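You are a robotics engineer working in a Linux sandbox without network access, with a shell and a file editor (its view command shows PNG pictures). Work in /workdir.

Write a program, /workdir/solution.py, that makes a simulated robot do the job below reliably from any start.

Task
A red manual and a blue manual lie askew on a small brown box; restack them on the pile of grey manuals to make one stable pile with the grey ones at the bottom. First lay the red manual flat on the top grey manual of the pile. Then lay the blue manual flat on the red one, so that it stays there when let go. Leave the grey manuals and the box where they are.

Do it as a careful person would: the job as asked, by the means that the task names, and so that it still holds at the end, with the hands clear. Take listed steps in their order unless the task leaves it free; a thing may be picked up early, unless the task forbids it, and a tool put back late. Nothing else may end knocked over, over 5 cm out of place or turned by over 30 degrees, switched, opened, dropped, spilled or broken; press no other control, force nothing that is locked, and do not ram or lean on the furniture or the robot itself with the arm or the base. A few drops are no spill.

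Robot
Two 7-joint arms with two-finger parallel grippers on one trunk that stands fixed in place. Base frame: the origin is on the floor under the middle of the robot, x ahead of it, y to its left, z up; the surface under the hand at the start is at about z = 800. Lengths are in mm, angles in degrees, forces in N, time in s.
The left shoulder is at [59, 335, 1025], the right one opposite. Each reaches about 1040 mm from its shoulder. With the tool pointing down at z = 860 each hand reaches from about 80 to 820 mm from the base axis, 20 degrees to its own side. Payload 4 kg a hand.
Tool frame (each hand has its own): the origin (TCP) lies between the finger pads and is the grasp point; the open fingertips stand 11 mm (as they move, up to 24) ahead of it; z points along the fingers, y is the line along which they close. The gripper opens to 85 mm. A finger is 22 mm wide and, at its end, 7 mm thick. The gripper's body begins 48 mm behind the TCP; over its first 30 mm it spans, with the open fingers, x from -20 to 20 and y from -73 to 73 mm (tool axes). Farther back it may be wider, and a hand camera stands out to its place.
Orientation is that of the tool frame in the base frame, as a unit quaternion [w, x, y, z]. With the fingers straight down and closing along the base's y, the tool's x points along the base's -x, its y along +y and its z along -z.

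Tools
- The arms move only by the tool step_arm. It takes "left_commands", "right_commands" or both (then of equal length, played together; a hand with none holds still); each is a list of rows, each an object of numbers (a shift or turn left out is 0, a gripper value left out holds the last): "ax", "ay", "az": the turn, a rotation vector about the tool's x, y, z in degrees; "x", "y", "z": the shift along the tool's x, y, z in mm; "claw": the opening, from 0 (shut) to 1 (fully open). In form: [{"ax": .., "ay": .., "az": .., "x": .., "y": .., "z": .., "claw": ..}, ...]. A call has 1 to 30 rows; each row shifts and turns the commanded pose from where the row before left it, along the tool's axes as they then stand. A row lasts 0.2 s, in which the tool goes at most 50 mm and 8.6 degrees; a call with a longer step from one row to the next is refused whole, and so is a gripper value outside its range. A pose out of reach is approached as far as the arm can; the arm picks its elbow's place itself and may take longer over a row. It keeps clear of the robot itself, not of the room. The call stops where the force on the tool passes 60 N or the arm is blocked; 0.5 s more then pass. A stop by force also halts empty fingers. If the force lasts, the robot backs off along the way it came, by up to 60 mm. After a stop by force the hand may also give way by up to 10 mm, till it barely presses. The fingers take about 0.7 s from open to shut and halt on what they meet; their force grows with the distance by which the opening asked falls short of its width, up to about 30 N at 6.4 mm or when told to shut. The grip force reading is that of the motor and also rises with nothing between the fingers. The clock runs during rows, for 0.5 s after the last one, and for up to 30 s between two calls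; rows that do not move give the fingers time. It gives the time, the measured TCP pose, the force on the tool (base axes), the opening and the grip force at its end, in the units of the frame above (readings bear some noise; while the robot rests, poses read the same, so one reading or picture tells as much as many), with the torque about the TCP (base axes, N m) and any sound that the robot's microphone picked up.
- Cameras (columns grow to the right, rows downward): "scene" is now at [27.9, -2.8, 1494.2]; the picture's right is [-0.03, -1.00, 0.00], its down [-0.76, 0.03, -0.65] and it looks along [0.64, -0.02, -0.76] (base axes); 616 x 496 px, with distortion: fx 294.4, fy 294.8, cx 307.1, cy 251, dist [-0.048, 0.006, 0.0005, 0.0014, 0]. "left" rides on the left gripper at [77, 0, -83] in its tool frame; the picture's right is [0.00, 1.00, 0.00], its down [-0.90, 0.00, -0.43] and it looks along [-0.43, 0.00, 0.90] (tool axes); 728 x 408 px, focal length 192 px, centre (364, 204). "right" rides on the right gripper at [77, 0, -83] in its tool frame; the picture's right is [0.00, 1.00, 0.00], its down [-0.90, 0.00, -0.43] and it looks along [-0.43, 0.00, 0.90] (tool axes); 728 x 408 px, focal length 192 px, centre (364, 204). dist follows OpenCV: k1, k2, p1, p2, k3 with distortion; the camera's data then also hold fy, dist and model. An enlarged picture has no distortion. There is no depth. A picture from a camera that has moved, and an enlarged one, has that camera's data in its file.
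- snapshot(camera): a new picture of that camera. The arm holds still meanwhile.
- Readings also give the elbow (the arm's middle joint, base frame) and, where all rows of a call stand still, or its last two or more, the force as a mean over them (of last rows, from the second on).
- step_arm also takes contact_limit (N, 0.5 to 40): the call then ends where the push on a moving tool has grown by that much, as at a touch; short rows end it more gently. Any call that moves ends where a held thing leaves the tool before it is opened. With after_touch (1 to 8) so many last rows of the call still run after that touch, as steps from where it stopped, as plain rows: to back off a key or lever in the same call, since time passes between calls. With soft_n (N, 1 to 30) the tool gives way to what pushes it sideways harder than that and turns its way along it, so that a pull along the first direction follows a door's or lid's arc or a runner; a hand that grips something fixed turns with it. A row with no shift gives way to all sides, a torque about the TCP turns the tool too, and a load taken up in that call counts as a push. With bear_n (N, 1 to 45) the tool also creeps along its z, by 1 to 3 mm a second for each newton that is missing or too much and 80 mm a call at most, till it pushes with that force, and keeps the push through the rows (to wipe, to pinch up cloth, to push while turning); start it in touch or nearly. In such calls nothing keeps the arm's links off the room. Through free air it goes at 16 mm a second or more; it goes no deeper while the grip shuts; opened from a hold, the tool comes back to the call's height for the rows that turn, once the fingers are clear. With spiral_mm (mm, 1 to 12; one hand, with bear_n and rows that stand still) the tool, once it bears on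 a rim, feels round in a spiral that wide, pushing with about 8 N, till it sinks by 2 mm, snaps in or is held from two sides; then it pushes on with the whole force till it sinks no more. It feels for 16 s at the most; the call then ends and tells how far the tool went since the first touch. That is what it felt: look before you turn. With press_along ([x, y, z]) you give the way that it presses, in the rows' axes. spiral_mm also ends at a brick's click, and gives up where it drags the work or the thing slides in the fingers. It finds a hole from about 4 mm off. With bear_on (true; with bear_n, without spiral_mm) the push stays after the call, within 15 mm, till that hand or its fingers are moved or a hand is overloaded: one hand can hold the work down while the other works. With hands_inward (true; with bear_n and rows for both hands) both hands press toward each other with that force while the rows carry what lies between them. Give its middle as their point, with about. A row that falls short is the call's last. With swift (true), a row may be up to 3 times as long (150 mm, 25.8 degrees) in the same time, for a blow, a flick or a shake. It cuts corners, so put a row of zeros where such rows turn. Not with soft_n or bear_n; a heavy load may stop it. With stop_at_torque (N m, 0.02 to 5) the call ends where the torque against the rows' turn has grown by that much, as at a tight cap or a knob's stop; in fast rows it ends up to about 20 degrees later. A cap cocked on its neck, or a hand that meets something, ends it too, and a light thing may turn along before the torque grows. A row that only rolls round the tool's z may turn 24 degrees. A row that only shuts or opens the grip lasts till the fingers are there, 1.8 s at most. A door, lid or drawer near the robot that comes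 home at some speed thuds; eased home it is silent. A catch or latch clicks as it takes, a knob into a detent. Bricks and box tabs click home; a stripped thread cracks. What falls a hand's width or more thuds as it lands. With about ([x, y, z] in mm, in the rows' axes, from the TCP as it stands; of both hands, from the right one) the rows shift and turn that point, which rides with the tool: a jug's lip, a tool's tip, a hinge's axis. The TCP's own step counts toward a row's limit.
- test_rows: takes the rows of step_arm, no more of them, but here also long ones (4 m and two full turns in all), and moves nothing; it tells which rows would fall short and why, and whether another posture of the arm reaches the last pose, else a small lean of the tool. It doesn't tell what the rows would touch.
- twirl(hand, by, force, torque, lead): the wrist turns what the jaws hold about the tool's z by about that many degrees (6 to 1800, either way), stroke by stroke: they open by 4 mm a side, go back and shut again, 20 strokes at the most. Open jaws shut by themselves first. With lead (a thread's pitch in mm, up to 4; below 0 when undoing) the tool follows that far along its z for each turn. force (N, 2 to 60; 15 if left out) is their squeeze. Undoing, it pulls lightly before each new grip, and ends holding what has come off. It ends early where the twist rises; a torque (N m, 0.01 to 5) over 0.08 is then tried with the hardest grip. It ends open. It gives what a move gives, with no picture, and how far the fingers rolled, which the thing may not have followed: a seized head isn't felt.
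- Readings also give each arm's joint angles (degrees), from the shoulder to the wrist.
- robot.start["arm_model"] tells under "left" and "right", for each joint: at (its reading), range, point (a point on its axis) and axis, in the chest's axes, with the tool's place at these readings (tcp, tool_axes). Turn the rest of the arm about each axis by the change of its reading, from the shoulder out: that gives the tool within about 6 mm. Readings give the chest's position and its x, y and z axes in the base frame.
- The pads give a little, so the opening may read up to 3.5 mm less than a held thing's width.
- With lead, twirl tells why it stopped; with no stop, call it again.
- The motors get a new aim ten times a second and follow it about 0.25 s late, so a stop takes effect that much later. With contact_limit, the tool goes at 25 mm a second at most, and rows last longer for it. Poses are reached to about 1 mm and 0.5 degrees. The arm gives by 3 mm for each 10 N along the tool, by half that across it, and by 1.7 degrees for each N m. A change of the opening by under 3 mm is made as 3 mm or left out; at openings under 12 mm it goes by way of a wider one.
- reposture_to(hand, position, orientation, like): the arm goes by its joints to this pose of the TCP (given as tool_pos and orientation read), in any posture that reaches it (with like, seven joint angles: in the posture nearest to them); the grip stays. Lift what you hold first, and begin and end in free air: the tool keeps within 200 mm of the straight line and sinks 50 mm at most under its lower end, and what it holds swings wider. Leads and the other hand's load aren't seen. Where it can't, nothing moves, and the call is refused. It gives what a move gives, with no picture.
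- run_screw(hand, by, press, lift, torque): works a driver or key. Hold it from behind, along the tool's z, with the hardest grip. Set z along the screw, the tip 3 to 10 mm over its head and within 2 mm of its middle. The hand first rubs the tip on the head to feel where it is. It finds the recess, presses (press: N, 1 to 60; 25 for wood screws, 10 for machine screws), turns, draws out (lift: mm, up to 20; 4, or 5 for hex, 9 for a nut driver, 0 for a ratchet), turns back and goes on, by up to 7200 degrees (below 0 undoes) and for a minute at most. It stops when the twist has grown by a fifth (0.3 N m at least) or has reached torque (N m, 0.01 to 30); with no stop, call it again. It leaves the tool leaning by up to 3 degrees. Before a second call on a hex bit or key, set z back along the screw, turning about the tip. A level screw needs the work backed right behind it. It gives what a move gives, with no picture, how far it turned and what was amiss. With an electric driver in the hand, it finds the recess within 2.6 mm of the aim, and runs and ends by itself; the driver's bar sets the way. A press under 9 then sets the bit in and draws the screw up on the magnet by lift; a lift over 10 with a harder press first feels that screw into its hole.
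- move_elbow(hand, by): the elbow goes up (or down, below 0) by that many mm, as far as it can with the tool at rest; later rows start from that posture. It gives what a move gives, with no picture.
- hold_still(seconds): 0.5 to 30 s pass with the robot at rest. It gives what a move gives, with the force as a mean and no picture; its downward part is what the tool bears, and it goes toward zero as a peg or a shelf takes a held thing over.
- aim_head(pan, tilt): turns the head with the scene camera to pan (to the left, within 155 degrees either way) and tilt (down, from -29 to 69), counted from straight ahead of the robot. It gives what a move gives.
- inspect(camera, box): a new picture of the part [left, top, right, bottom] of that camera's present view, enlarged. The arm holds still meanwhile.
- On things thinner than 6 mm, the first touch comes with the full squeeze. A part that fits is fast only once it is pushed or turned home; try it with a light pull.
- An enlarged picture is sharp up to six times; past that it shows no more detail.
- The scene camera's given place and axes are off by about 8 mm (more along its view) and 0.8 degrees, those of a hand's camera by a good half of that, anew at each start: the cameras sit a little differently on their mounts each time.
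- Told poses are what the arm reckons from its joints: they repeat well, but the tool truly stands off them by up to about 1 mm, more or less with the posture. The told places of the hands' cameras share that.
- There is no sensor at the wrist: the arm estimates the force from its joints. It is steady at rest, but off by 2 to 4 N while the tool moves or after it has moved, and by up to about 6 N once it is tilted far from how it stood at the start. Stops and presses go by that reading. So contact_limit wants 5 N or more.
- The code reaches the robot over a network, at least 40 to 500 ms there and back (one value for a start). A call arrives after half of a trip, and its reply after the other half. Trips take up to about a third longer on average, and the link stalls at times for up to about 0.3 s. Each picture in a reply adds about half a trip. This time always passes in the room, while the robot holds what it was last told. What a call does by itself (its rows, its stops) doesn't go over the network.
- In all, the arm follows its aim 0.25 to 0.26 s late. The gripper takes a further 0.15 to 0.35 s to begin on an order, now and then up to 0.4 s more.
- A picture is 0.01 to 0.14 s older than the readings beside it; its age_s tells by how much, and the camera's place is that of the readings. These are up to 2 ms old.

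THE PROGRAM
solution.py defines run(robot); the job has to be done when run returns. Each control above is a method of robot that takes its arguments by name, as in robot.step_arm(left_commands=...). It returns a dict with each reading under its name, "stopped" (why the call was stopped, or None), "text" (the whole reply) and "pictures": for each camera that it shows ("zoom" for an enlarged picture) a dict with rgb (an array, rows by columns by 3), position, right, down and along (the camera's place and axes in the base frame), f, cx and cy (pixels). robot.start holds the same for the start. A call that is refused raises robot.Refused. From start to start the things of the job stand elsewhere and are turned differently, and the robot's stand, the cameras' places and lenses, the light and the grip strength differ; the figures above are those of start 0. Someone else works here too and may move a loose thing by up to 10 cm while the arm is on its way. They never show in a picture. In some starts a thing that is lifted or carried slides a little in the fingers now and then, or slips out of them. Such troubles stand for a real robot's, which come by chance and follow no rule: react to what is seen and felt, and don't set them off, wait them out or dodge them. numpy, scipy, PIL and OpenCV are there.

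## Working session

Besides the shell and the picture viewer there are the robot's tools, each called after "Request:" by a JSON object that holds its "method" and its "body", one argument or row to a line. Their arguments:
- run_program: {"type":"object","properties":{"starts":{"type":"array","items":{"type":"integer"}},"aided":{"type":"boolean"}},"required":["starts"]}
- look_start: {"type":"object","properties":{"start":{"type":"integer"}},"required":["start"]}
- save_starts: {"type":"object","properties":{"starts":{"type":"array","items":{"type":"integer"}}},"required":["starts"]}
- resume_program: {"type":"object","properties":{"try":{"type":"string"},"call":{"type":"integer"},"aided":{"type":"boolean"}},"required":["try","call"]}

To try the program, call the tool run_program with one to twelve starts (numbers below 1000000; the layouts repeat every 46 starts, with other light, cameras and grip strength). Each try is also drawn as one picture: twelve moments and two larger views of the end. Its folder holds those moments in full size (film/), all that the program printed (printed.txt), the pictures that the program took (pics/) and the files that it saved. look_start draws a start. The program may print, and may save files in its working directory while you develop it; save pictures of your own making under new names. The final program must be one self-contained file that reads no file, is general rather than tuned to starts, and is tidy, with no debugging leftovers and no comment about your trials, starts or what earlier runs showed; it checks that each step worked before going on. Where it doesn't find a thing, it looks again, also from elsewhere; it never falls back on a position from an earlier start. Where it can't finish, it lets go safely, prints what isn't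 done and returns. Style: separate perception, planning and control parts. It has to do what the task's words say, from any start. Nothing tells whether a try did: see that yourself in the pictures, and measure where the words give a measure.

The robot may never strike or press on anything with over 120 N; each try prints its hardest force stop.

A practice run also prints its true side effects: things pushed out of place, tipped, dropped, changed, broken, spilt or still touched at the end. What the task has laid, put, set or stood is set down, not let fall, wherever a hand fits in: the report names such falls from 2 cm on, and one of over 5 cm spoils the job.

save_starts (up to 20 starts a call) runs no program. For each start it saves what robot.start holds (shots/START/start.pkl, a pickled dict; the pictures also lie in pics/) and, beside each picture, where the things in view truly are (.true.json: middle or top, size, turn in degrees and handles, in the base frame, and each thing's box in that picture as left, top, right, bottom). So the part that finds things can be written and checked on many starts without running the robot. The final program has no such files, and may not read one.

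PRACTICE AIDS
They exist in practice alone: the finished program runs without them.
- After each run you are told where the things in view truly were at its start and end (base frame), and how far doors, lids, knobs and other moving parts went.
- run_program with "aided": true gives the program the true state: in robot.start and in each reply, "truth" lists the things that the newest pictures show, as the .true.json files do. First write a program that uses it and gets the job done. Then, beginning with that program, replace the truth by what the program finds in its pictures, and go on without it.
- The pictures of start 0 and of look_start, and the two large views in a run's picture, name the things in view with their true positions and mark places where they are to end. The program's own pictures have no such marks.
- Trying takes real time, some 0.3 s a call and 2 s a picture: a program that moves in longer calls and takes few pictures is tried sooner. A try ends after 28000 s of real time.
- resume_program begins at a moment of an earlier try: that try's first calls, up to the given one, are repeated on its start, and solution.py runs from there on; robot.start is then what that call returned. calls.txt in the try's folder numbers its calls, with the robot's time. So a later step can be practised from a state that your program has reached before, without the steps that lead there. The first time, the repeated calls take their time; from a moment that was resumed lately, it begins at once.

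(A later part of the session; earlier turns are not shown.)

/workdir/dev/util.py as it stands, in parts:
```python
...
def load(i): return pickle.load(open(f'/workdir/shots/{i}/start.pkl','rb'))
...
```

View /workdir/tmp/m.png

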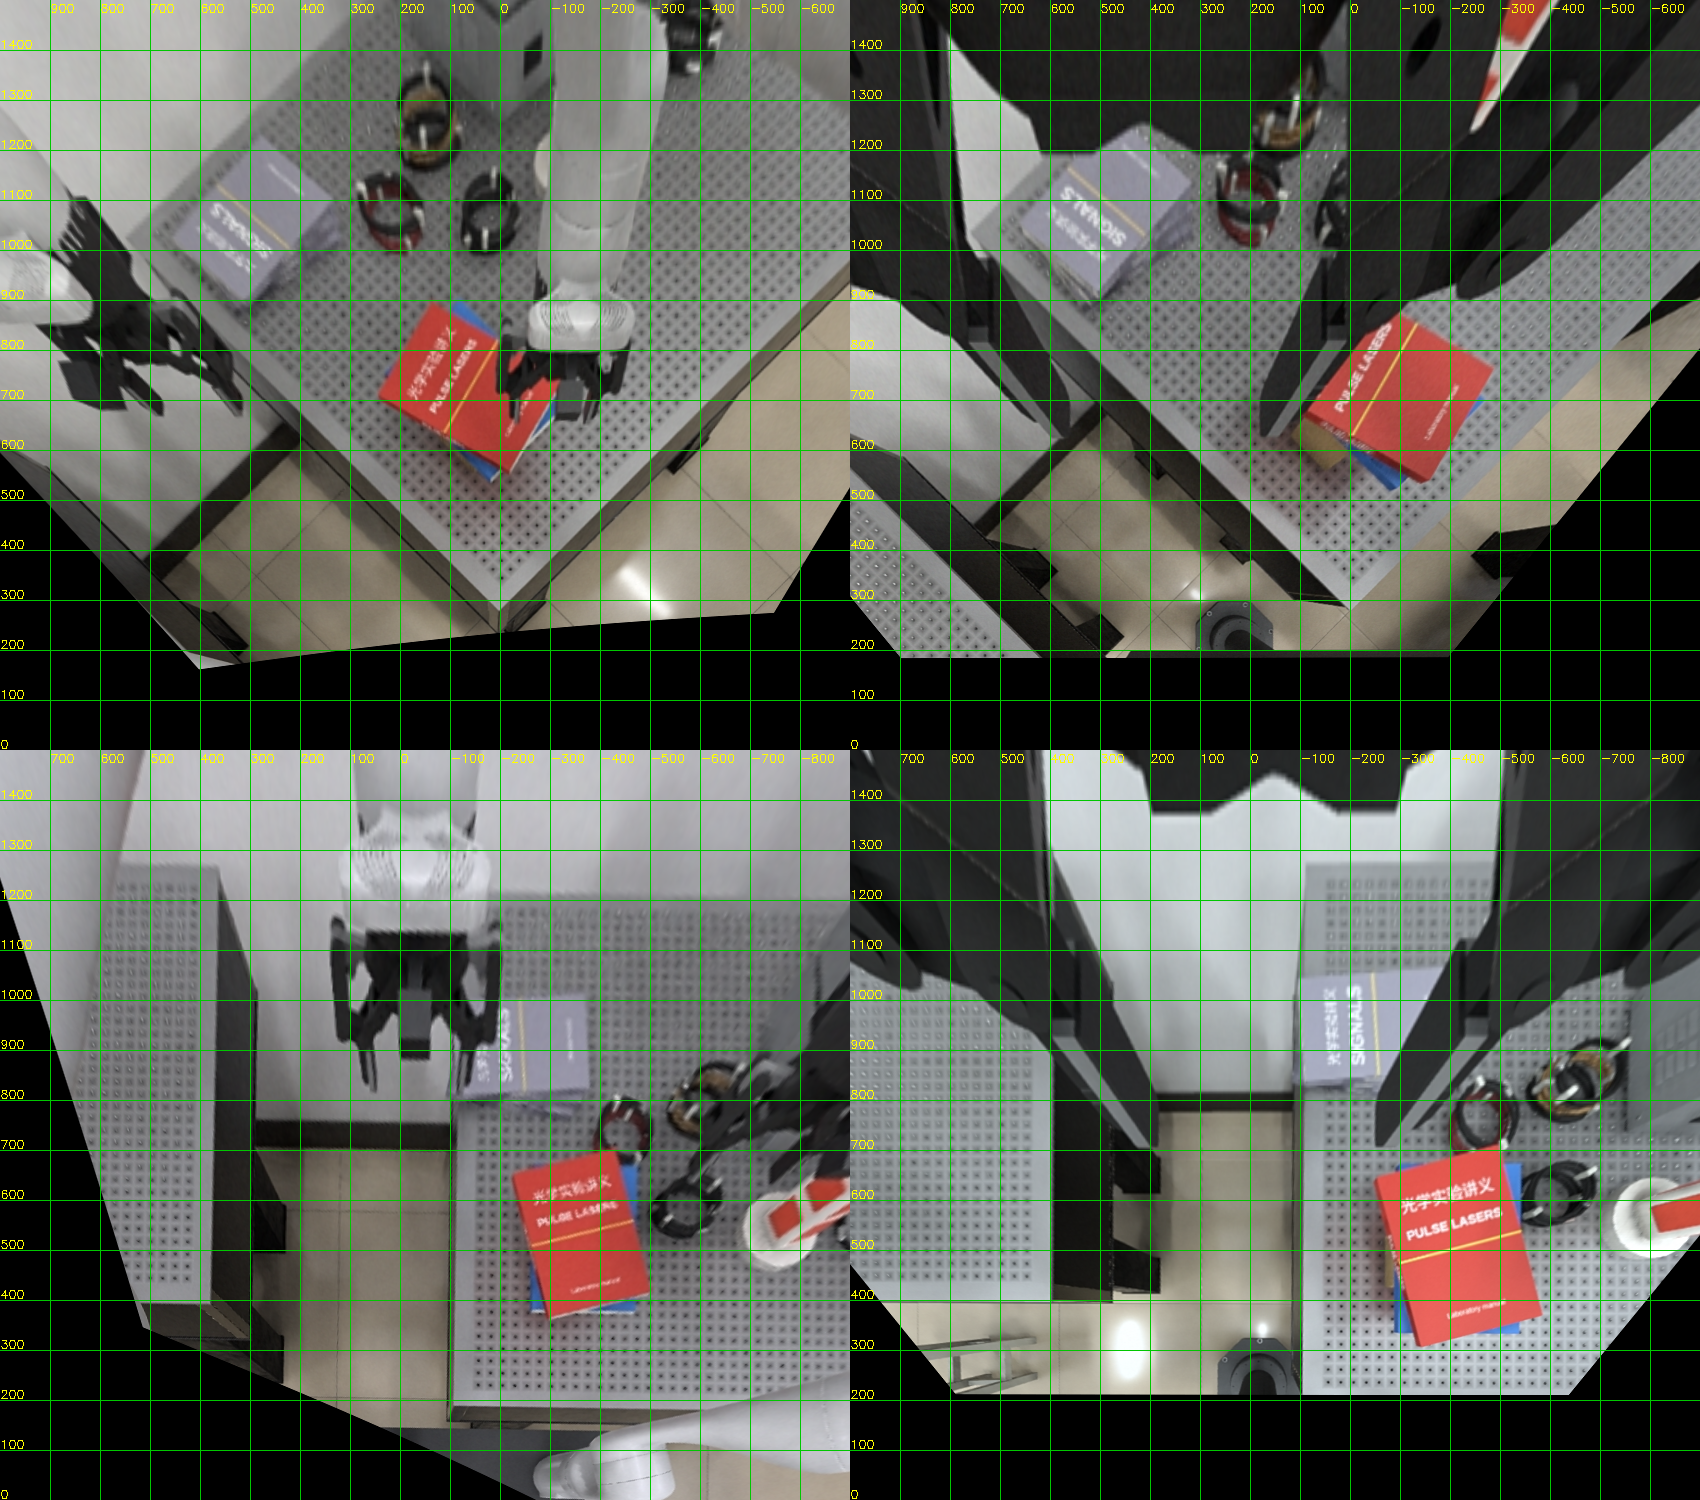

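```bash
cd /workdir; cat > dev/base.py <<'E'
import numpy as np, time, pickle
from scipy.spatial.transform import Rotation as Rot
def unit(v): v=np.asarray(v,float); return v/np.linalg.norm(v)
def rz(a): return Rot.from_euler('z',a,degrees=True).as_matrix()
def pose_of(r,h):
    w,x,y,z=r[h+'_orientation']; return np.array(r[h+'_tool_pos'],float),Rot.from_quat([x,y,z,w]).as_matrix()
def level(yaw,pitch=0):
    z=rz(yaw)@[np.cos(np.radians(pitch)),0,-np.sin(np.radians(pitch))]; x=rz(yaw)@[0,-1,0]
    return np.column_stack([x,np.cross(z,x),z])
def down(yaw,lean=0):
    R=rz(yaw)@Rot.from_euler('y',-lean,degrees=True).as_matrix()@np.diag([-1.,1,-1]); return R
class Arm:
    def __init__(s,robot,h,box): s.r=robot; s.h=h; s.box=box
    def pose(s): return pose_of(s.box[0],s.h)
    def note(s,r,tag):
        s.box[0]=r; p,R=s.pose(); h=s.h
        print(tag,'t',r['clock'],'p',p,'z',R[:,2].round(3),'x',R[:,0].round(3),'F',r[h+'_force'],'T',r[h+'_wrist_torque'],'w',r[h+'_gripper_width'],r[h+'_gripper_force'],'q',r[h+'_joint angles'],'el',r[h+'_elbow'],'stop',r['stopped'],list(r.get('pictures',{})))
        return r
    def rows(s,ways,step=40,turn=7,claw=None):
        p,R=s.pose(); out=[]
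        for p1,R1 in ways:
            p1=np.asarray(p1,float); rv=Rot.from_matrix(R.T@R1).as_rotvec(degrees=True)
            n=max(1,int(np.ceil(max(np.linalg.norm(p1-p)/step,np.linalg.norm(rv)/turn)))); d=(p1-p)/n
            for i in range(n):
                t=R.T@d; row=dict(x=t[0],y=t[1],z=t[2],ax=rv[0]/n,ay=rv[1]/n,az=rv[2]/n)
                row={k:float(v) for k,v in row.items()}
                if claw is not None: row['claw']=claw
                out.append(row); R=R@Rot.from_rotvec(rv/n,degrees=True).as_matrix()
            p=p1
        return out
    def go(s,ways,tag='',step=40,turn=7,claw=None,**kw):
        rows=s.rows(ways,step,turn,claw)
        for i in range(0,len(rows),30):
            r=s.note(s.r.step_arm(**{s.h+'_commands':rows[i:i+30]},**kw),tag)
            if r['stopped']: break
        return r
    def claw(s,c,n=1): return s.note(s.r.step_arm(**{s.h+'_commands':[{'claw':c}]*n}),'claw')
def truth(r):
    for t in r.get('truth',[]) if not isinstance(r.get('truth'),dict) else r['truth'].get('things',[]):
        print('    T',{k:v for k,v in t.items() if k not in('box','size')})
def zoom(robot,pic,cam,P,half):
    d=np.asarray(P,float)-pic['position']; z=d@pic['along']
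    u=pic['cx']+pic['f']*(d@pic['right'])/z; v=pic['cy']+pic['f']*(d@pic['down'])/z; s=half*pic['f']/z
    return robot.inspect(camera=cam,box=[int(u-s),int(v-s*.8),int(u+s),int(v+s*.8)])
E
cat dev/base.py > solution.py; cat >> solution.py <<'E'
def run(robot):
    box=[robot.start]; L=Arm(robot,'left',box); Rr=Arm(robot,'right',box)
    print(type(robot.start['truth']),robot.start['truth'])
    sc=robot.start['pictures']['scene']
    r=Rr.go([([420,-250,1150],down(20))],'right away'); print(r['text'])
    r=L.go([([560,130,1100],down(0,0))],'look')
    r=robot.snapshot(camera='left'); print(r['text']); print(r.keys())
    r=robot.inspect(camera='left',box=[200,60,520,300]); print(r['text']); print({k:v for k,v in r['pictures']['zoom'].items() if k!='rgb'},r['pictures']['zoom']['rgb'].shape)
    corner=np.array([629,50,903])+rz(-30)@[-92.5,130,0]
    yaw=-75; R=level(yaw); d=R[:,2]
    tcp=corner+d*(33-23)
    L.go([([560,330,1080],down(0)),(tcp-d*70+[0,0,120],R)],'turn')
    L.go([(tcp-d*70,R)],'pre',claw=0.5)
    r=zoom(robot,sc,'scene',corner,200); print(r['text']); print({k:v for k,v in r['pictures']['zoom'].items() if k!='rgb'},r['pictures']['zoom']['rgb'].shape)
    robot.snapshot(camera='left')
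    L.go([(tcp,R)],'in',step=15)
    robot.snapshot(camera='left')
    L.note(robot.hold_still(seconds=1),'still')
    L.claw(0)
    L.go([(tcp+[0,0,30],R)],'lift',step=8)
    L.note(robot.hold_still(seconds=1),'still')
    truth(robot.snapshot(camera='left'))
    truth(zoom(robot,sc,'scene',corner,250))
    L.note(robot.hold_still(seconds=10),'still')
    truth(robot.snapshot(camera='left'))
E
```

```text
(no output)
```

Request:
{"method": "run_program", "body": {
  "starts": [0],
  "aided": true
}}

```text
start 0: the program ran to its end; ended at 31 s after 18 calls; force stops 0; side effects: lab manual is still touched; picture: runs/003_start0/film.png
truly, at the start (base frame, mm): lab manual middle [629.0, 50.0, 903.0], turned -30.0 degrees; lab manual middle [867.0, 406.0, 830.0], turned 49.0 degrees; lab manual middle [636.0, 43.0, 891.0], turned -45.0 degrees; burn paper box middle [636.0, 43.0, 842.0], turned -45.0 degrees
truly, at the end (base frame, mm): lab manual middle [627.0, 49.0, 930.0], turned -31.0 degrees; lab manual middle [867.0, 406.0, 830.0], turned 49.0 degrees; lab manual middle [636.0, 43.0, 891.0], turned -45.0 degrees; burn paper box middle [636.0, 43.0, 842.0], turned -45.0 degrees; tied lead coil middle [902.0, 145.0, 828.0], turned 66.0 degrees; tied lead coil middle [902.0, 145.0, 809.0], turned 29.0 degrees; lab manual middle [867.0, 406.0, 818.0], turned 42.0 degrees; lab manual middle [867.0, 406.0, 806.0], turned 35.0 degrees; tied lead coil middle [895.0, -46.0, 828.0], turned -8.0 degrees; tied lead coil middle [895.0, -46.0, 809.0], turned -45.0 degrees
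oot_top_z': [921.0, 939.0]}
    T {'name': 'lab manual', 'centre': [867.0, 406.0, 830.0], 'yaw': 49.0, 'tilt': 0, 'foot_top_z': [824.0, 836.0]}
    T {'name': 'lab manual', 'centre': [636.0, 43.0, 891.0], 'yaw': -45.0, 'tilt': 0, 'foot_top_z': [885.0, 897.0]}
    T {'name': 'burn paper box', 'centre': [636.0, 43.0, 842.0], 'yaw': -45.0, 'tilt': 0, 'foot_top_z': [800.0, 885.0]}
    T {'name': 'tied lead coil', 'centre': [902.0, 145.0, 828.0], 'yaw': 66.0, 'tilt': 0, 'foot_top_z': [819.0, 838.0]}
    T {'name': 'tied lead coil', 'centre': [902.0, 145.0, 809.0], 'yaw': 29.0, 'tilt': 0, 'foot_top_z': [800.0, 819.0]}
    T {'name': 'lab manual', 'centre': [867.0, 406.0, 818.0], 'yaw': 42.0, 'tilt': 0, 'foot_top_z': [812.0, 824.0]}
    T {'name': 'lab manual', 'centre': [867.0, 406.0, 806.0], 'yaw': 35.0, 'tilt': 0, 'foot_top_z': [800.0, 812.0]}
    T {'name': 'tied lead coil', 'centre': [895.0, -46.0, 828.0], 'yaw': -8.0, 'tilt': 0, 'foot_top_z': [819.0, 838.0]}
    T {'name': 'tied lead coil', 'centre': [895.0, -46.0, 809.0], 'yaw': -45.0, 'tilt': 0, 'foot_top_z': [800.0, 819.0]}
still t 31.0 p [615.9 198.7 933.1] z [ 0.252 -0.968 -0.003] x [-0.968 -0.252 -0.006] F [-1.2, -0.1, -3.6] T [0.33, 0.02, 0.62] w 12.0 30.3 q [-55.6, 108.9, -96.1, 90.9, 25.8, 42.6, 171.3] el [276.1, 667.2, 894.9] stop None []
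    T {'name': 'lab manual', 'centre': [627.0, 49.0, 930.0], 'yaw': -31.0, 'tilt': 1, 'foot_top_z': [921.0, 940.0]}
    T {'name': 'lab manual', 'centre': [867.0, 406.0, 830.0], 'yaw': 49.0, 'tilt': 0, 'foot_top_z': [824.0, 836.0]}
    T {'name': 'lab manual', 'centre': [636.0, 43.0, 891.0], 'yaw': -45.0, 'tilt': 0, 'foot_top_z': [885.0, 897.0]}
    T {'name': 'burn paper box', 'centre': [636.0, 43.0, 842.0], 'yaw': -45.0, 'tilt': 0, 'foot_top_z': [800.0, 885.0]}
    T {'name': 'tied lead coil', 'centre': [902.0, 145.0, 828.0], 'yaw': 66.0, 'tilt': 0, 'foot_top_z': [819.0, 838.0]}
    T {'name': 'tied lead coil', 'centre': [902.0, 145.0, 809.0], 'yaw': 29.0, 'tilt': 0, 'foot_top_z': [800.0, 819.0]}
    T {'name': 'lab manual', 'centre': [867.0, 406.0, 818.0], 'yaw': 42.0, 'tilt': 0, 'foot_top_z': [812.0, 824.0]}
    T {'name': 'lab manual', 'centre': [867.0, 406.0, 806.0], 'yaw': 35.0, 'tilt': 0, 'foot_top_z': [800.0, 812.0]}
    T {'name': 'tied lead coil', 'centre': [895.0, -46.0, 828.0], 'yaw': -8.0, 'tilt': 0, 'foot_top_z': [819.0, 838.0]}
    T {'name': 'tied lead coil', 'centre': [895.0, -46.0, 809.0], 'yaw': -45.0, 'tilt': 0, 'foot_top_z': [800.0, 819.0]}
```

```bash
cd /workdir/runs/003_start0; ls . pics film; cat calls.txt; grep -v '^    T' printed.txt | cut -c1-420
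```

```text
.:
calls.txt
film
film.png
pics
printed.txt
solution.py

film:
00_0s.png
01_0s.png
02_10s.png
03_10s.png
04_15s.png
05_15s.png
06_20s.png
07_20s.png
08_31s.png
09_31s.png
10_31s.png
11_31s.png

pics:
000_left.json
000_left.png
000_right.json
000_right.png
000_scene.json
000_scene.png
003_left.json
003_left.png
004_zoom.json
004_zoom.png
008_zoom.json
008_zoom.png
009_left.json
009_left.png
011_left.json
011_left.png
017_left.json
017_left.png
019_zoom.json
019_zoom.png
022_left.json
022_left.png
1 2.0 s step_arm
2 4.4 s step_arm
3 4.5 s snapshot
4 4.6 s inspect
5 9.8 s step_arm
6 11.5 s step_arm
7 11.6 s inspect
8 11.8 s snapshot
9 13.4 s step_arm
10 13.5 s snapshot
11 15.2 s hold_still
12 17.1 s step_arm
13 18.5 s step_arm
14 20.1 s hold_still
15 20.2 s snapshot
16 20.4 s inspect
17 31.0 s hold_still
18 31.1 s snapshot
<class 'list'> [{'name': 'lab manual', 'centre': [629.0, 50.0, 903.0], 'size': [185.0, 260.0, 12.0], 'yaw': -30.0, 'tilt': 0, 'foot_top_z': [897.0, 909.0]}, {'name': 'lab manual', 'centre': [867.0, 406.0, 830.0], 'size': [185.0, 260.0, 12.0], 'yaw': 49.0, 'tilt': 0, 'foot_top_z': [824.0, 836.0]}, {'name': 'lab manual', 'centre': [636.0, 43.0, 891.0], 'size': [185.0, 260.0, 12.0], 'yaw': -45.0, 'tilt': 0, 'foot_top_z'
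right away t 2.0 p [ 419.2 -249.8 1149.8] z [ 0.001  0.004 -1.   ] x [-0.94  -0.341 -0.003] F [-0.2, 2.2, -1.7] T [-0.36, 0.04, -0.01] w 85.2 0.1 q [-32.0, 14.0, -58.5, 78.2, 11.8, 94.2, 175.1] el [137.0, -387.9, 1433.8] stop None []
clock: 2.0
left_tool_pos: [467.1, 277.6, 1082.1]
left_orientation: [0.0, 0.0, 1.0, 0.0]
left_force: [-0.8, 0.2, -0.6]
left_wrist_torque: [-0.09, -0.15, -0.07]
left_gripper_width: 85.2
left_gripper_force: 0.1
left_joint angles: [-15.2, 16.0, -30.4, 83.3, 8.1, 82.8, 164.9]
left_elbow: [168.1, 366.0, 1430.0]
right_tool_pos: [419.2, -249.8, 1149.8]
right_orientation: [0.001, -0.173, 0.985, 0.002]
right_force: [-0.2, 2.2, -1.7]
right_wrist_torque: [-0.36, 0.04, -0.01]
right_gripper_width: 85.2
right_gripper_force: 0.1
right_joint angles: [-32.0, 14.0, -58.5, 78.2, 11.8, 94.2, 175.1]
right_elbow: [137.0, -387.9, 1433.8]
right joints allow a turn about the tool's z of: [360.0, -40.0]
chest position: [-0.1, 0.1, 1024.7]
chest axes: [[1.0, 0.0, 0.0], [0.0, 1.0, 0.0], [0.0, 0.0, 1.0]]
head pan, tilt: [-1.9, 49.8]
look t 4.4 p [ 560.   131.  1100.6] z [ 0.002  0.    -1.   ] x [-1.     0.    -0.002] F [-0.7, 0.4, -0.1] T [-0.2, -0.28, 0.19] w 85.2 0.1 q [8.6, 35.1, -29.9, 51.4, 16.8, 96.8, 148.3] el [297.9, 300.1, 1370.9] stop None []
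taken
dict_keys(['stopped', 'text', 'taken', 'truth', 'pictures'])
1.70 times; it has an f, cx and cy of its own
{'position': array([ 483.2,  130.8, 1183.5]), 'right': array([ 0.0014,  1.    , -0.0011]), 'down': array([ 9.016e-01, -8.000e-04,  4.325e-01]), 'along': array([ 0.4325, -0.0016, -0.9016]), 'f': 327.2, 'cx': 370.8, 'cy': 244.8, 'age_s': 0.046} (408, 728, 3)
turn t 9.8 p [ 598.9  265.8 1022.6] z [ 0.254 -0.967 -0.002] x [-0.967 -0.254  0.001] F [-0.6, 1.4, 1.1] T [-0.01, -0.06, 0.36] w 85.2 0.1 q [-62.8, 94.3, -93.0, 90.4, 7.2, 47.9, 175.7] el [240.9, 709.0, 1000.3] stop None []
pre t 11.5 p [597.9 266.6 902.6] z [ 0.262 -0.965  0.003] x [-0.965 -0.262  0.002] F [-1.7, 0.4, 1.5] T [-0.06, -0.16, 0.44] w 42.4 0.1 q [-63.0, 111.6, -94.9, 87.7, 24.6, 51.8, 175.3] el [228.1, 685.9, 876.2] stop None []
4.22 times; it has an f, cx and cy of its own
{'position': array([  27.9,   -2.8, 1494.2]), 'right': array([-0.0335, -0.9994,  0.    ]), 'down': array([-0.7638,  0.0256, -0.645 ]), 'along': array([ 0.6446, -0.0216, -0.7642]), 'f': 1241.9, 'cx': 662.6, 'cy': 345.0, 'age_s': 0.048} (500, 616, 3)
in t 13.4 p [617.2 199.5 903.2] z [ 0.262 -0.965  0.003] x [-0.965 -0.262  0.002] F [-1.3, 0.0, 1.4] T [-0.03, 0.0, 0.62] w 42.4 0.1 q [-56.0, 111.8, -94.4, 89.8, 26.0, 42.8, 174.1] el [270.2, 663.0, 875.0] stop None []
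still t 15.2 p [617.1 199.9 903.3] z [ 0.262 -0.965  0.003] x [-0.965 -0.262  0.002] F [-1.2, 0.0, 1.2] T [-0.05, 0.0, 0.61] w 42.4 0.0 q [-56.1, 111.8, -94.4, 89.8, 26.0, 42.8, 174.1] el [269.0, 663.0, 874.8] stop None []
claw t 17.1 p [617.3 199.7 903.1] z [ 0.265 -0.964  0.003] x [-0.964 -0.265  0.002] F [-1.0, 0.7, 0.6] T [-0.28, -0.07, 0.67] w 12.0 29.5 q [-56.1, 111.8, -94.4, 89.9, 26.1, 42.7, 174.1] el [269.0, 663.0, 874.8] stop None []
lift t 18.5 p [615.9 198.6 933.3] z [ 0.252 -0.968 -0.003] x [-0.968 -0.252 -0.009] F [-1.6, -0.1, -3.5] T [0.28, 0.08, 0.7] w 12.0 29.5 q [-55.6, 108.8, -96.1, 90.9, 25.8, 42.6, 171.3] el [276.1, 667.2, 894.9] stop None []
still t 20.1 p [615.9 198.7 933.2] z [ 0.252 -0.968 -0.003] x [-0.968 -0.252 -0.006] F [-1.2, 0.0, -3.7] T [0.33, 0.03, 0.62] w 12.0 29.6 q [-55.6, 108.9, -96.1, 90.9, 25.8, 42.6, 171.3] el [276.1, 667.2, 894.9] stop None []
still t 31.0 p [615.9 198.7 933.1] z [ 0.252 -0.968 -0.003] x [-0.968 -0.252 -0.006] F [-1.2, -0.1, -3.6] T [0.33, 0.02, 0.62] w 12.0 30.3 q [-55.6, 108.9, -96.1, 90.9, 25.8, 42.6, 171.3] el [276.1, 667.2, 894.9] stop None []
```

View /workdir/runs/003_start0/film.png

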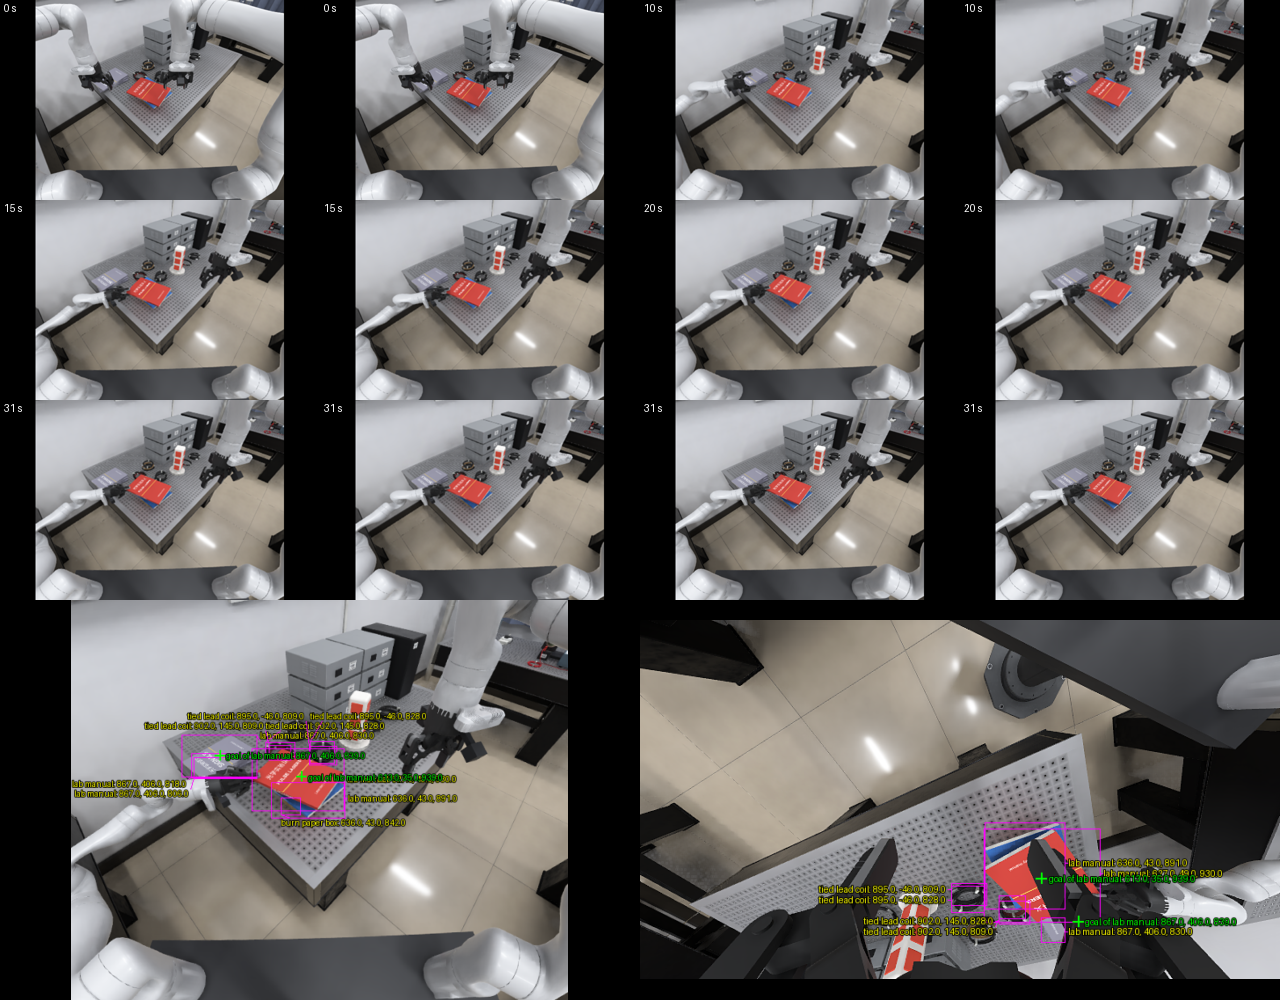

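```bash
cd /workdir; cat > dev/mont.py <<'E'
import sys, numpy as np
from PIL import Image, ImageDraw
def mont(files,cols,out,scale=1):
    ims=[Image.open(f).convert('RGB') for f in files]
    ims=[i.resize((int(i.width*scale),int(i.height*scale)),Image.LANCZOS) if scale!=1 else i for i in ims]
    w=max(i.width for i in ims); h=max(i.height for i in ims); rows=-(-len(ims)//cols)
    M=Image.new('RGB',(w*cols,h*rows)); d=ImageDraw.Draw(M)
    for k,(i,f) in enumerate(zip(ims,files)):
        M.paste(i,(k%cols*w,k//cols*h)); d.text((k%cols*w+3,k//cols*h+3),'/'.join(f.split('/')[-3:]),fill=(255,255,0))
    M.save(out)
if __name__=='__main__': mont(sys.argv[3:],int(sys.argv[1]),'/workdir/tmp/m.png',float(sys.argv[2]))
E
cd runs/003_start0/pics; python3 /workdir/dev/mont.py 2 1 003_left.png 004_zoom.png 008_zoom.png 019_zoom.png 009_left.png 017_left.png
```

```text
(no output)
```

View /workdir/tmp/m.png

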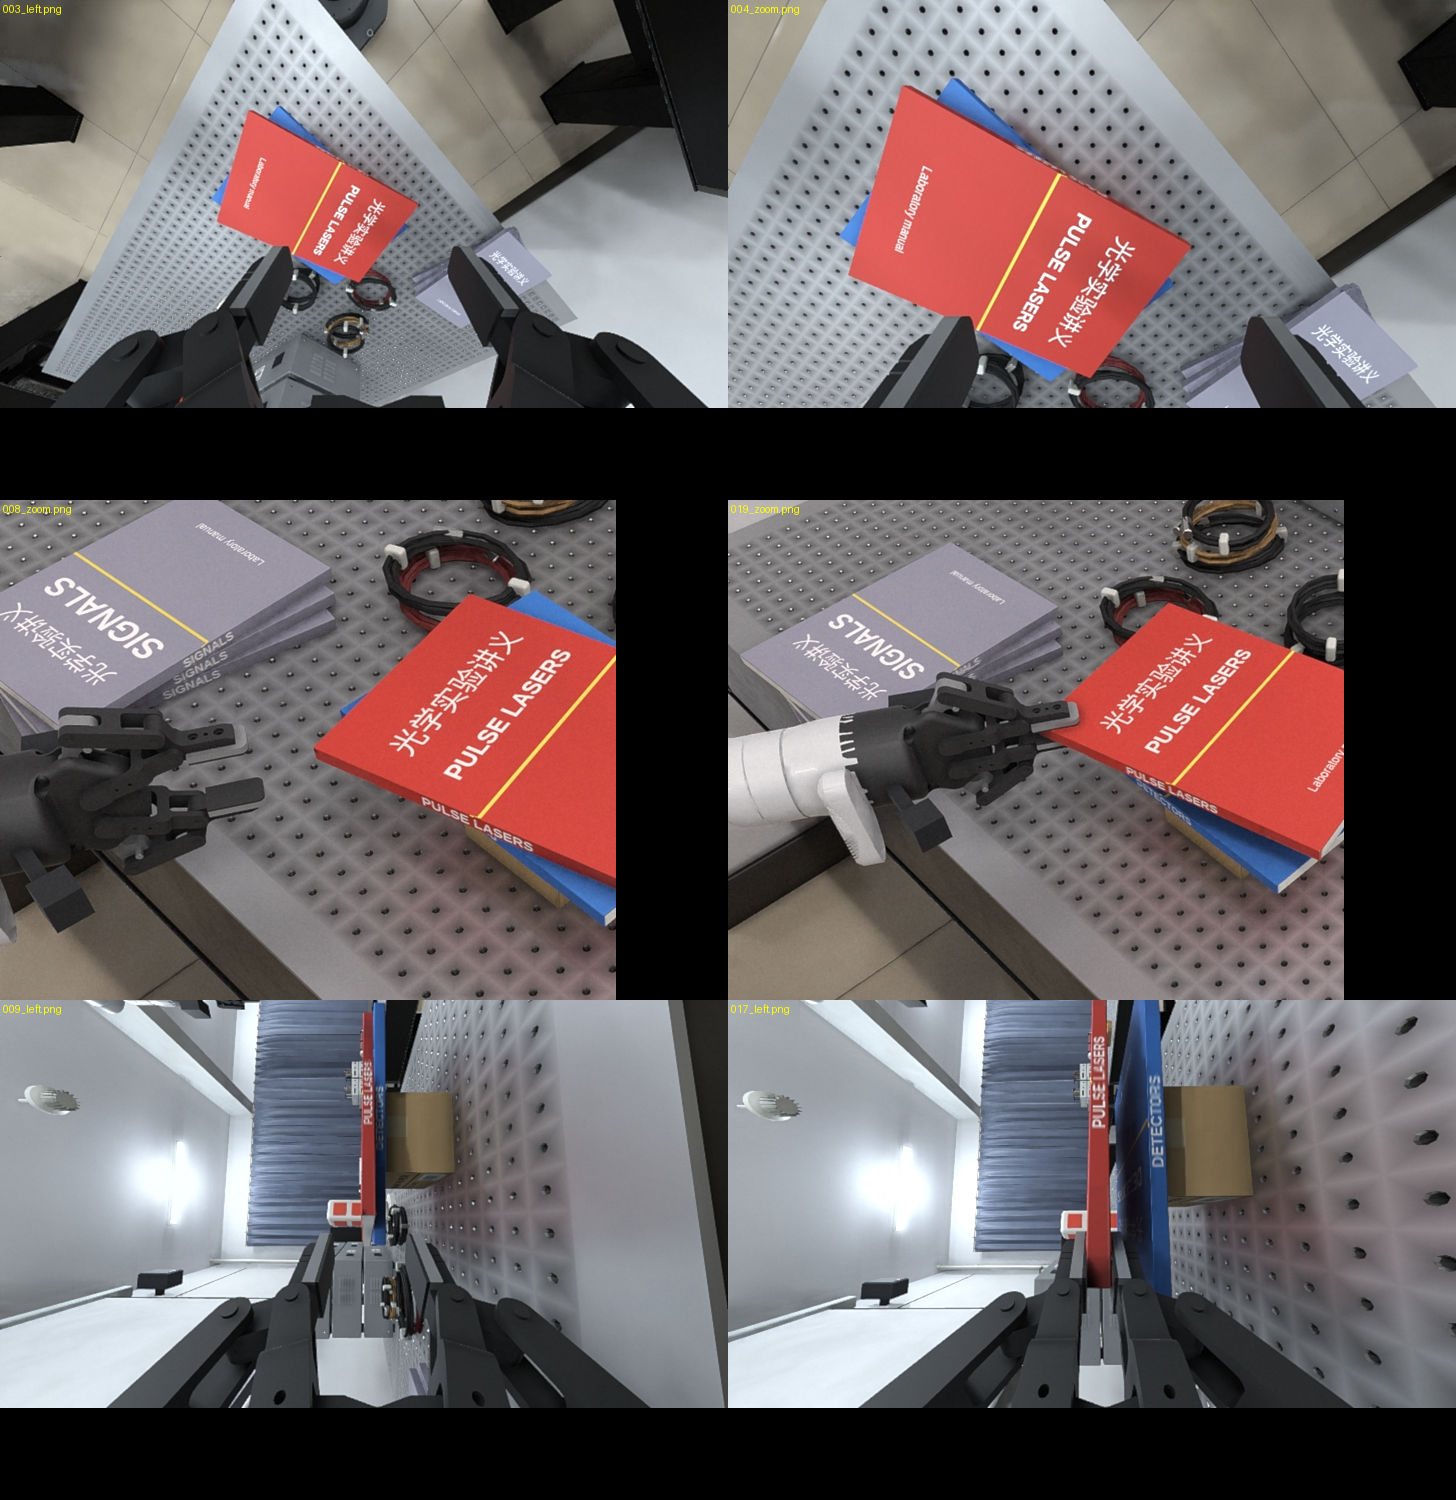

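```bash
cd /workdir/dev; cat > kin.py <<'E'
from base import *
class Kin:
    def __init__(s,start,h):
        m=start['arm_model'][h]; C=np.array(start['chest axes']).T; o=np.array(start['chest position'])
        s.at=np.array(m['at']); s.lim=np.array(m['range']); s.pt=np.array(m['point'])@C.T+o
        s.ax=np.array([unit(a) for a in m['axis']])@C.T; s.tcp=C@m['tcp']+o; s.R=C@np.array(m['tool_axes']).T
    def fk(s,q):
        R=np.eye(3); t=np.zeros(3); P=[];A=[]
        Rs=Rot.from_rotvec(s.ax*np.radians(np.array(q)-s.at)[:,None]).as_matrix()
        for i in range(7):
            P.append(R@s.pt[i]+t); A.append(R@s.ax[i]); t=t+R@(s.pt[i]-Rs[i]@s.pt[i]); R=R@Rs[i]
        return R@s.tcp+t,R@s.R,np.array(P),np.array(A)
    def ik(s,p,R,q,it=60):
        q=np.array(q,float)
        for _ in range(it):
            p0,R0,P,A=s.fk(q); e=np.r_[(p-p0)/300,Rot.from_matrix(R@R0.T).as_rotvec()]
            if np.linalg.norm(e)<1e-3: return q
            J=np.vstack([np.cross(A,p0-P).T/300,A.T]); d=J.T@np.linalg.solve(J@J.T+1e-3*np.eye(6),e)
            d*=min(1,.4/np.abs(d).max()); q=np.clip(q+np.degrees(d),s.lim[:,0],s.lim[:,1])
if __name__=='__main__':
    from util import load
    K=Kin(load(0),'left')
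    print(K.fk([-55.6, 108.9, -96.1, 90.9, 25.8, 42.6, 171.3])[:3])
    print(K.fk(np.zeros(7)))
    rng=np.random.default_rng(0)
    for name,p,yaw in [('pick',[617,200,903],-75),('pick',[617,200,903],-45),('place',[750,450,860],0),('far',[860,500,860],0),('near',[600,250,860],0),('near',[600,250,860],-30),('pick5',[581,-187,903],-90),('place5',[799,-70,860],-20)]:
      for side in (0,180):
        R=level(yaw)@rz(side); S=[]
        for k in range(60):
            q=K.ik(np.array(p),R,rng.uniform(K.lim[:,0],K.lim[:,1])*.8)
            if q is not None and q[1]>0: S.append((K.fk(q)[2][3],q))
        S.sort(key=lambda a:-a[0][2])
        print(name,yaw,side,len(S))
        for e,q in S[:4]: print('    ',e.round(),q.round())
E
python3 kin.py
```

```text
(array([615.09811458, 198.44569701, 932.98947202]), array([[-0.9680164 ,  0.00713338,  0.25078905],
       [-0.25075781,  0.00501408, -0.96803716],
       [-0.00816286, -0.99996267, -0.00306573]]), array([[  59.768     ,  330.124     ,  896.3       ],
       [  55.33199986,  333.17717989, 1024.7       ],
       [ 162.4864405 ,  501.04258616,  956.57297322],
       [ 275.55258155,  667.39014549,  894.4592248 ],
       [ 449.41596558,  555.82783143,  922.44905564],
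       [ 537.48472862,  498.05501585,  933.83705476],
       [ 579.48548921,  335.90682388,  933.424801  ]]))
(array([  59.83364637,  328.86281352, 2069.30531329]), array([[-1.00000087e+00,  3.50679789e-04,  2.21725023e-05],
       [-3.50677230e-04, -1.00000062e+00,  1.18377738e-04],
       [ 2.22139166e-05,  1.19140008e-04,  1.00000024e+00]]), array([[  59.768     ,  330.124     ,  896.3       ],
       [  59.78102624,  335.50914948, 1024.7       ],
       [  59.75771307,  341.87259258, 1235.08456834],
       [  59.82127621,  335.46771775, 1445.49501016],
       [  59.84021231,  329.12445232, 1653.86444045],
       [  59.83567338,  328.92720831, 1759.80523921],
       [  59.82989788,  328.84600433, 1927.30527913]]), array([[ 0.00000000e+00,  0.00000000e+00, -1.00000000e+00],
       [-3.03396184e-04,  1.00000003e+00,  0.00000000e+00],
       [-8.57160245e-06,  4.25763339e-05,  1.00000001e+00],
       [-2.96618617e-04,  1.00000003e+00, -6.11075829e-05],
       [-3.57887509e-05,  6.07141534e-05,  1.00000008e+00],
       [-3.01327255e-04,  1.00000003e+00, -3.51850970e-05],
       [ 2.21724968e-05,  1.18377709e-04,  9.99999993e-01]]))
pick -75 0 22
     [ 432.  434. 1192.] [ -15.   66.    8.   91.  -90.   98. -112.]
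     [ 440.  406. 1187.] [ -10.   67.   15.   91.   86. -103.   67.]
     [ 453.  358. 1171.] [  -3.   69.   27.   92. -101.  112. -114.]
     [ 453.  358. 1171.] [  -3.   69.   27.   92. -101.  113. -114.]
pick -75 180 24
     [ 429.  442. 1193.] [-16.  66.   6.  91. -89.  96.  68.]
     [ 407.  502. 1189.] [ -25.   67.  -10.   91.  100.  -85. -113.]
     [ 452.  364. 1174.] [  -4.   69.   25.   92. -100.  111.   66.]
     [ 386.  551. 1174.] [ -33.   70.  -23.   90.  108.  -75. -116.]
pick -45 0 21
     [ 420.  432. 1216.] [ -15.   63.   -0.  122. -120.   92.  -86.]
     [ 416.  446. 1216.] [ -17.   63.   -3.  122. -119.   90.  -85.]
     [ 428.  402. 1216.] [ -10.   63.    6.  122. -122.   97.  -89.]
     [ 412.  460. 1214.] [-19.  63.  -6. 121.  61. -88.  97.]
pick -45 180 20
     [ 422.  427. 1216.] [-14.  63.   1. 122.  60. -93. -87.]
     [ 432.  383. 1213.] [  -7.   63.   10.  122.   57. -100.  -91.]
     [ 443.  322. 1199.] [   2.   65.   22.  122. -128.  109.   82.]
     [ 389.  527. 1198.] [ -30.   66.  -20.  121. -116.   76.  103.]
place 0 0 23
     [ 432.  456. 1174.] [-18.  69.  -0. 110.  18. -89.  90.]
     [ 446.  411. 1172.] [-11.  69.   9. 110.  14. -91.  82.]
     [ 446.  409. 1172.] [-11.  69.   9. 110.  14. -91.  81.]
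     [ 409.  518. 1165.] [-27.  71. -13. 109.  23. -85. 101.]
place 0 180 30
     [ 436.  443. 1174.] [ -16.   69.    2.  110. -163.   90.   88.]
     [ 419.  494. 1171.] [ -24.   70.   -8.  110. -159.   86.   97.]
     [ 405.  527. 1163.] [ -29.   71.  -15.  109. -157.   84.  103.]
     [ 402.  533. 1161.] [-30.  71. -17. 109.  24. -84. -76.]
far 0 0 22
     [ 444.  446. 1151.] [-16.  72.   5.  86.  19. -71.  78.]
     [ 428.  491. 1149.] [-23.  73.  -6.  85.  23. -68.  87.]
     [ 426.  497. 1149.] [ -24.   73.   -8.   85. -157.   67.  -92.]
     [ 453.  416. 1147.] [-11.  73.  13.  86.  16. -72.  72.]
far 0 180 27
     [ 443.  451. 1151.] [ -17.   72.    4.   86. -161.   70.   79.]
     [ 454.  414. 1147.] [ -11.   73.   13.   86. -164.   72.   72.]
     [ 418.  516. 1145.] [ -27.   74.  -12.   85. -155.   66.   92.]
     [ 467.  358. 1128.] [  -3.   75.   27.   86.   10.  -75. -119.]
near 0 0 11
     [ 436.  172. 1128.] [  24.   76.    5.  136.  -25. -117.   72.]
     [ 432.  163. 1127.] [  25.   76.    7.  136.  -26. -116.   71.]
     [3.21e+02 1.00e+00 1.05e+03] [ 52.  86.  38. 137. -37. -95.  36.]
     [245. -43. 964.] [ 65.  98.  53. 137. -37. -81.  19.]
near 0 180 19
     [ 436.  172. 1128.] [  24.   76.    5.  136.  -25. -117. -108.]
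     [ 412.  120. 1119.] [  32.   77.   14.  136.  -30. -112. -118.]
     [ 400.   98. 1113.] [  35.   78.   18.  136.  -32. -110. -122.]
     [ 389.   80. 1106.] [  38.   79.   21.  136.  -33. -108. -126.]
near -30 0 20
     [ 451.  423. 1151.] [ -13.   73.    4.  130.   46. -108.  104.]
     [ 457.  394. 1148.] [  -8.   73.    8.  130.   44. -112.  100.]
     [ 462.  366. 1144.] [  -4.   73.   13.  130. -138.  116.  -85.]
     [ 463.  357. 1142.] [  -3.   74.   15.  130. -139.  117.  -86.]
near -30 180 25
     [ 454.  407. 1150.] [ -10.   73.    6.  130.   45. -110.  -79.]
     [ 461.  374. 1145.] [  -6.   73.   12.  130.   43. -115.  -83.]
     [ 461.  369. 1144.] [  -5.   73.   13.  130.   42. -115.  -84.]
     [ 463.  358. 1142.] [  -3.   74.   14.  130. -139.  117.   94.]
pick5 -90 0 25
     [ 432.  197. 1170.] [ 21.  70.  -2.  78.  73. -77.  60.]
     [ 437.  211. 1168.] [ 18.  70.  -6.  78.  75. -75.  61.]
     [ 439.  218. 1167.] [  17.   70.   -8.   78. -104.   74. -118.]
     [ 398.  118. 1159.] [ 33.  71.  21.  79.  58. -92.  54.]
pick5 -90 180 27
     [ 423.  174. 1170.] [  24.   70.    4.   78.   69.  -82. -121.]
     [ 437.  210. 1168.] [  18.   70.   -6.   78. -105.   75.   61.]
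     [ 442.  226. 1166.] [  16.   71.  -10.   78. -102.   72.   62.]
     [ 453.  259. 1156.] [  11.   72.  -20.   78.   84.  -65. -117.]
place5 -20 0 24
     [ 421.  148. 1140.] [ 28.  74. -10.  81. -11. -67. 104.]
     [ 368.   67. 1140.] [ 41.  74.  14.  82. 161.  63. -95.]
     [ 431.  166. 1136.] [ 25.  75. -15.  81.  -9. -68. 108.]
     [ 355.   52. 1135.] [ 44.  75.  19.  82. -20. -61.  81.]
place5 -20 180 24
     [ 391.  100. 1145.] [ 35.  73.   4.  82. -16. -65. -87.]
     [ 416.  139. 1142.] [ 29.  74.  -7.  81. 168.  67. 102.]
     [ 423.  152. 1140.] [ 27.  74. -11.  81. -10. -67. -75.]
     [ 362.   59. 1137.] [ 43.  74.  17.  82. -20. -62. -97.]
```

```bash
cd /workdir; (cat dev/base.py; sed -n '2,/^if __name__/p' dev/kin.py | head -n -1; cat <<'E'
def quat(R): x,y,z,w=Rot.from_matrix(R).as_quat(); return [float(w),float(x),float(y),float(z)]
def mans(r): return [t for t in r['truth'] if t['name']=='lab manual']
def tr(r):
    for t in mans(r): print('    T',t['centre'],t['yaw'],t['tilt'],t['foot_top_z'])
def run(robot):
    box=[robot.start]; L=Arm(robot,'left',box); Rr=Arm(robot,'right',box); K=Kin(robot.start,'left')
    sc=robot.start['pictures']['scene']
    ms=sorted(mans(robot.start),key=lambda t:-t['centre'][2]); red,blue,grey=ms[:3]
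    # profile of the right gripper
    P=np.array([400,-150,1100.]); x=unit(sc['position']-P); y=unit(np.cross([0,0,-1],x)); R=np.column_stack([x,y,np.cross(x,y)])
    Rr.go([(P,R)],'profile')
    for c in (1,.5,.14):
        Rr.claw(c); zoom(robot,sc,'scene',P-R[:,2]*60,130)
    Rr.go([([380,-330,1200],down(0))],'away',claw=1)
    C=np.array(red['centre']); G=np.array(grey['centre'])
    corner=C+rz(red['yaw'])@[-92.5,130,0]
    yaw=-75; R=level(yaw); d=R[:,2]; tcp=corner+d*(33-23)
    Rl=level(yaw,25)@rz(-90); Pl=tcp-d*30+[0,0,150]
    print('camera up?',Rl[:,0])
    q=K.ik(Pl,Rl,[-15,55,0,90,80,-90,0]); print(q)
    r=L.note(robot.reposture_to(hand='left',position=Pl.tolist(),orientation=quat(Rl),like=q.tolist()),'repo'); print(r['text'][:200])
    robot.snapshot(camera='left')
    L.go([(tcp-d*70+[0,0,60],R),(tcp-d*70,R)],'pre',claw=0.5)
    L.go([(tcp+[0,0,1],R)],'in',step=15)
    L.claw(0)
    L.go([(tcp+[0,0,25],R)],'lift',step=8)
    tr(zoom(robot,sc,'scene',(C+G)/2,400))
    # hand in manual frame
    Rm=rz(red['yaw']); ph=Rm.T@(tcp-C); Rh=Rm.T@R
    def hand(c,Rm): return c+Rm@ph,Rm@Rh
    Rg=rz(grey['yaw']); tilt=6
    goal=G+[0,0,12]+Rg@[0,45,0]
    piv=goal+Rg@[0,-130,-6]; Rt=Rg@Rot.from_euler('x',tilt,degrees=True).as_matrix(); ct=piv+Rt@[0,130,6]
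    ways=[hand(C+(np.r_[goal[:2],C[2]]-C)*s+[0,0,25],rz(red['yaw']+(grey['yaw']-red['yaw'])*s)) for s in np.linspace(0,1,8)[1:]]
    L.go(ways,'carry',step=25,turn=5)
    L.go([hand(ct+[0,0,15],Rt)],'tilt',step=15,turn=3)
    tr(zoom(robot,sc,'scene',G,300)); robot.snapshot(camera='left')
    L.note(robot.hold_still(seconds=.5),'still')
    for dz in (8,5,3,1,-1,-3):
        L.go([hand(ct+[0,0,dz],Rt)],'down %d'%dz)
    tr(zoom(robot,sc,'scene',G,300)); robot.snapshot(camera='left')
    for c in (.25,.4,.6,.8,1):
        L.claw(c); tr(zoom(robot,sc,'scene',G,300))
    robot.snapshot(camera='left')
    p,R=L.pose(); h=unit(R[:,2]*[1,1,0])
    L.go([(p-h*50,R)],'out',step=10)
    r=zoom(robot,sc,'scene',G,300); tr(r); robot.snapshot(camera='left')
    Rp=level(grey['yaw']-90,25)@rz(-90); e=G+Rg@[0,130,0]; n=Rg@[0,-1,0]
    L.go([(p-h*50+[0,0,50],R),(e-n*100+[0,0,70],Rp)],'pushpose')
    robot.snapshot(camera='left')
    L.go([(np.r_[(e-n*85)[:2],848],Rp)],'pushlow')
    robot.snapshot(camera='left')
    L.go([(np.r_[(e-n*15)[:2],848],Rp)],'push',step=6)
    tr(zoom(robot,sc,'scene',G,300)); robot.snapshot(camera='left')
    L.go([(e-n*100+[0,0,70],Rp)],'back')
    tr(zoom(robot,sc,'scene',G,300)); robot.snapshot(camera='left')
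E
) > solution.py
```

```text
(no output)
```

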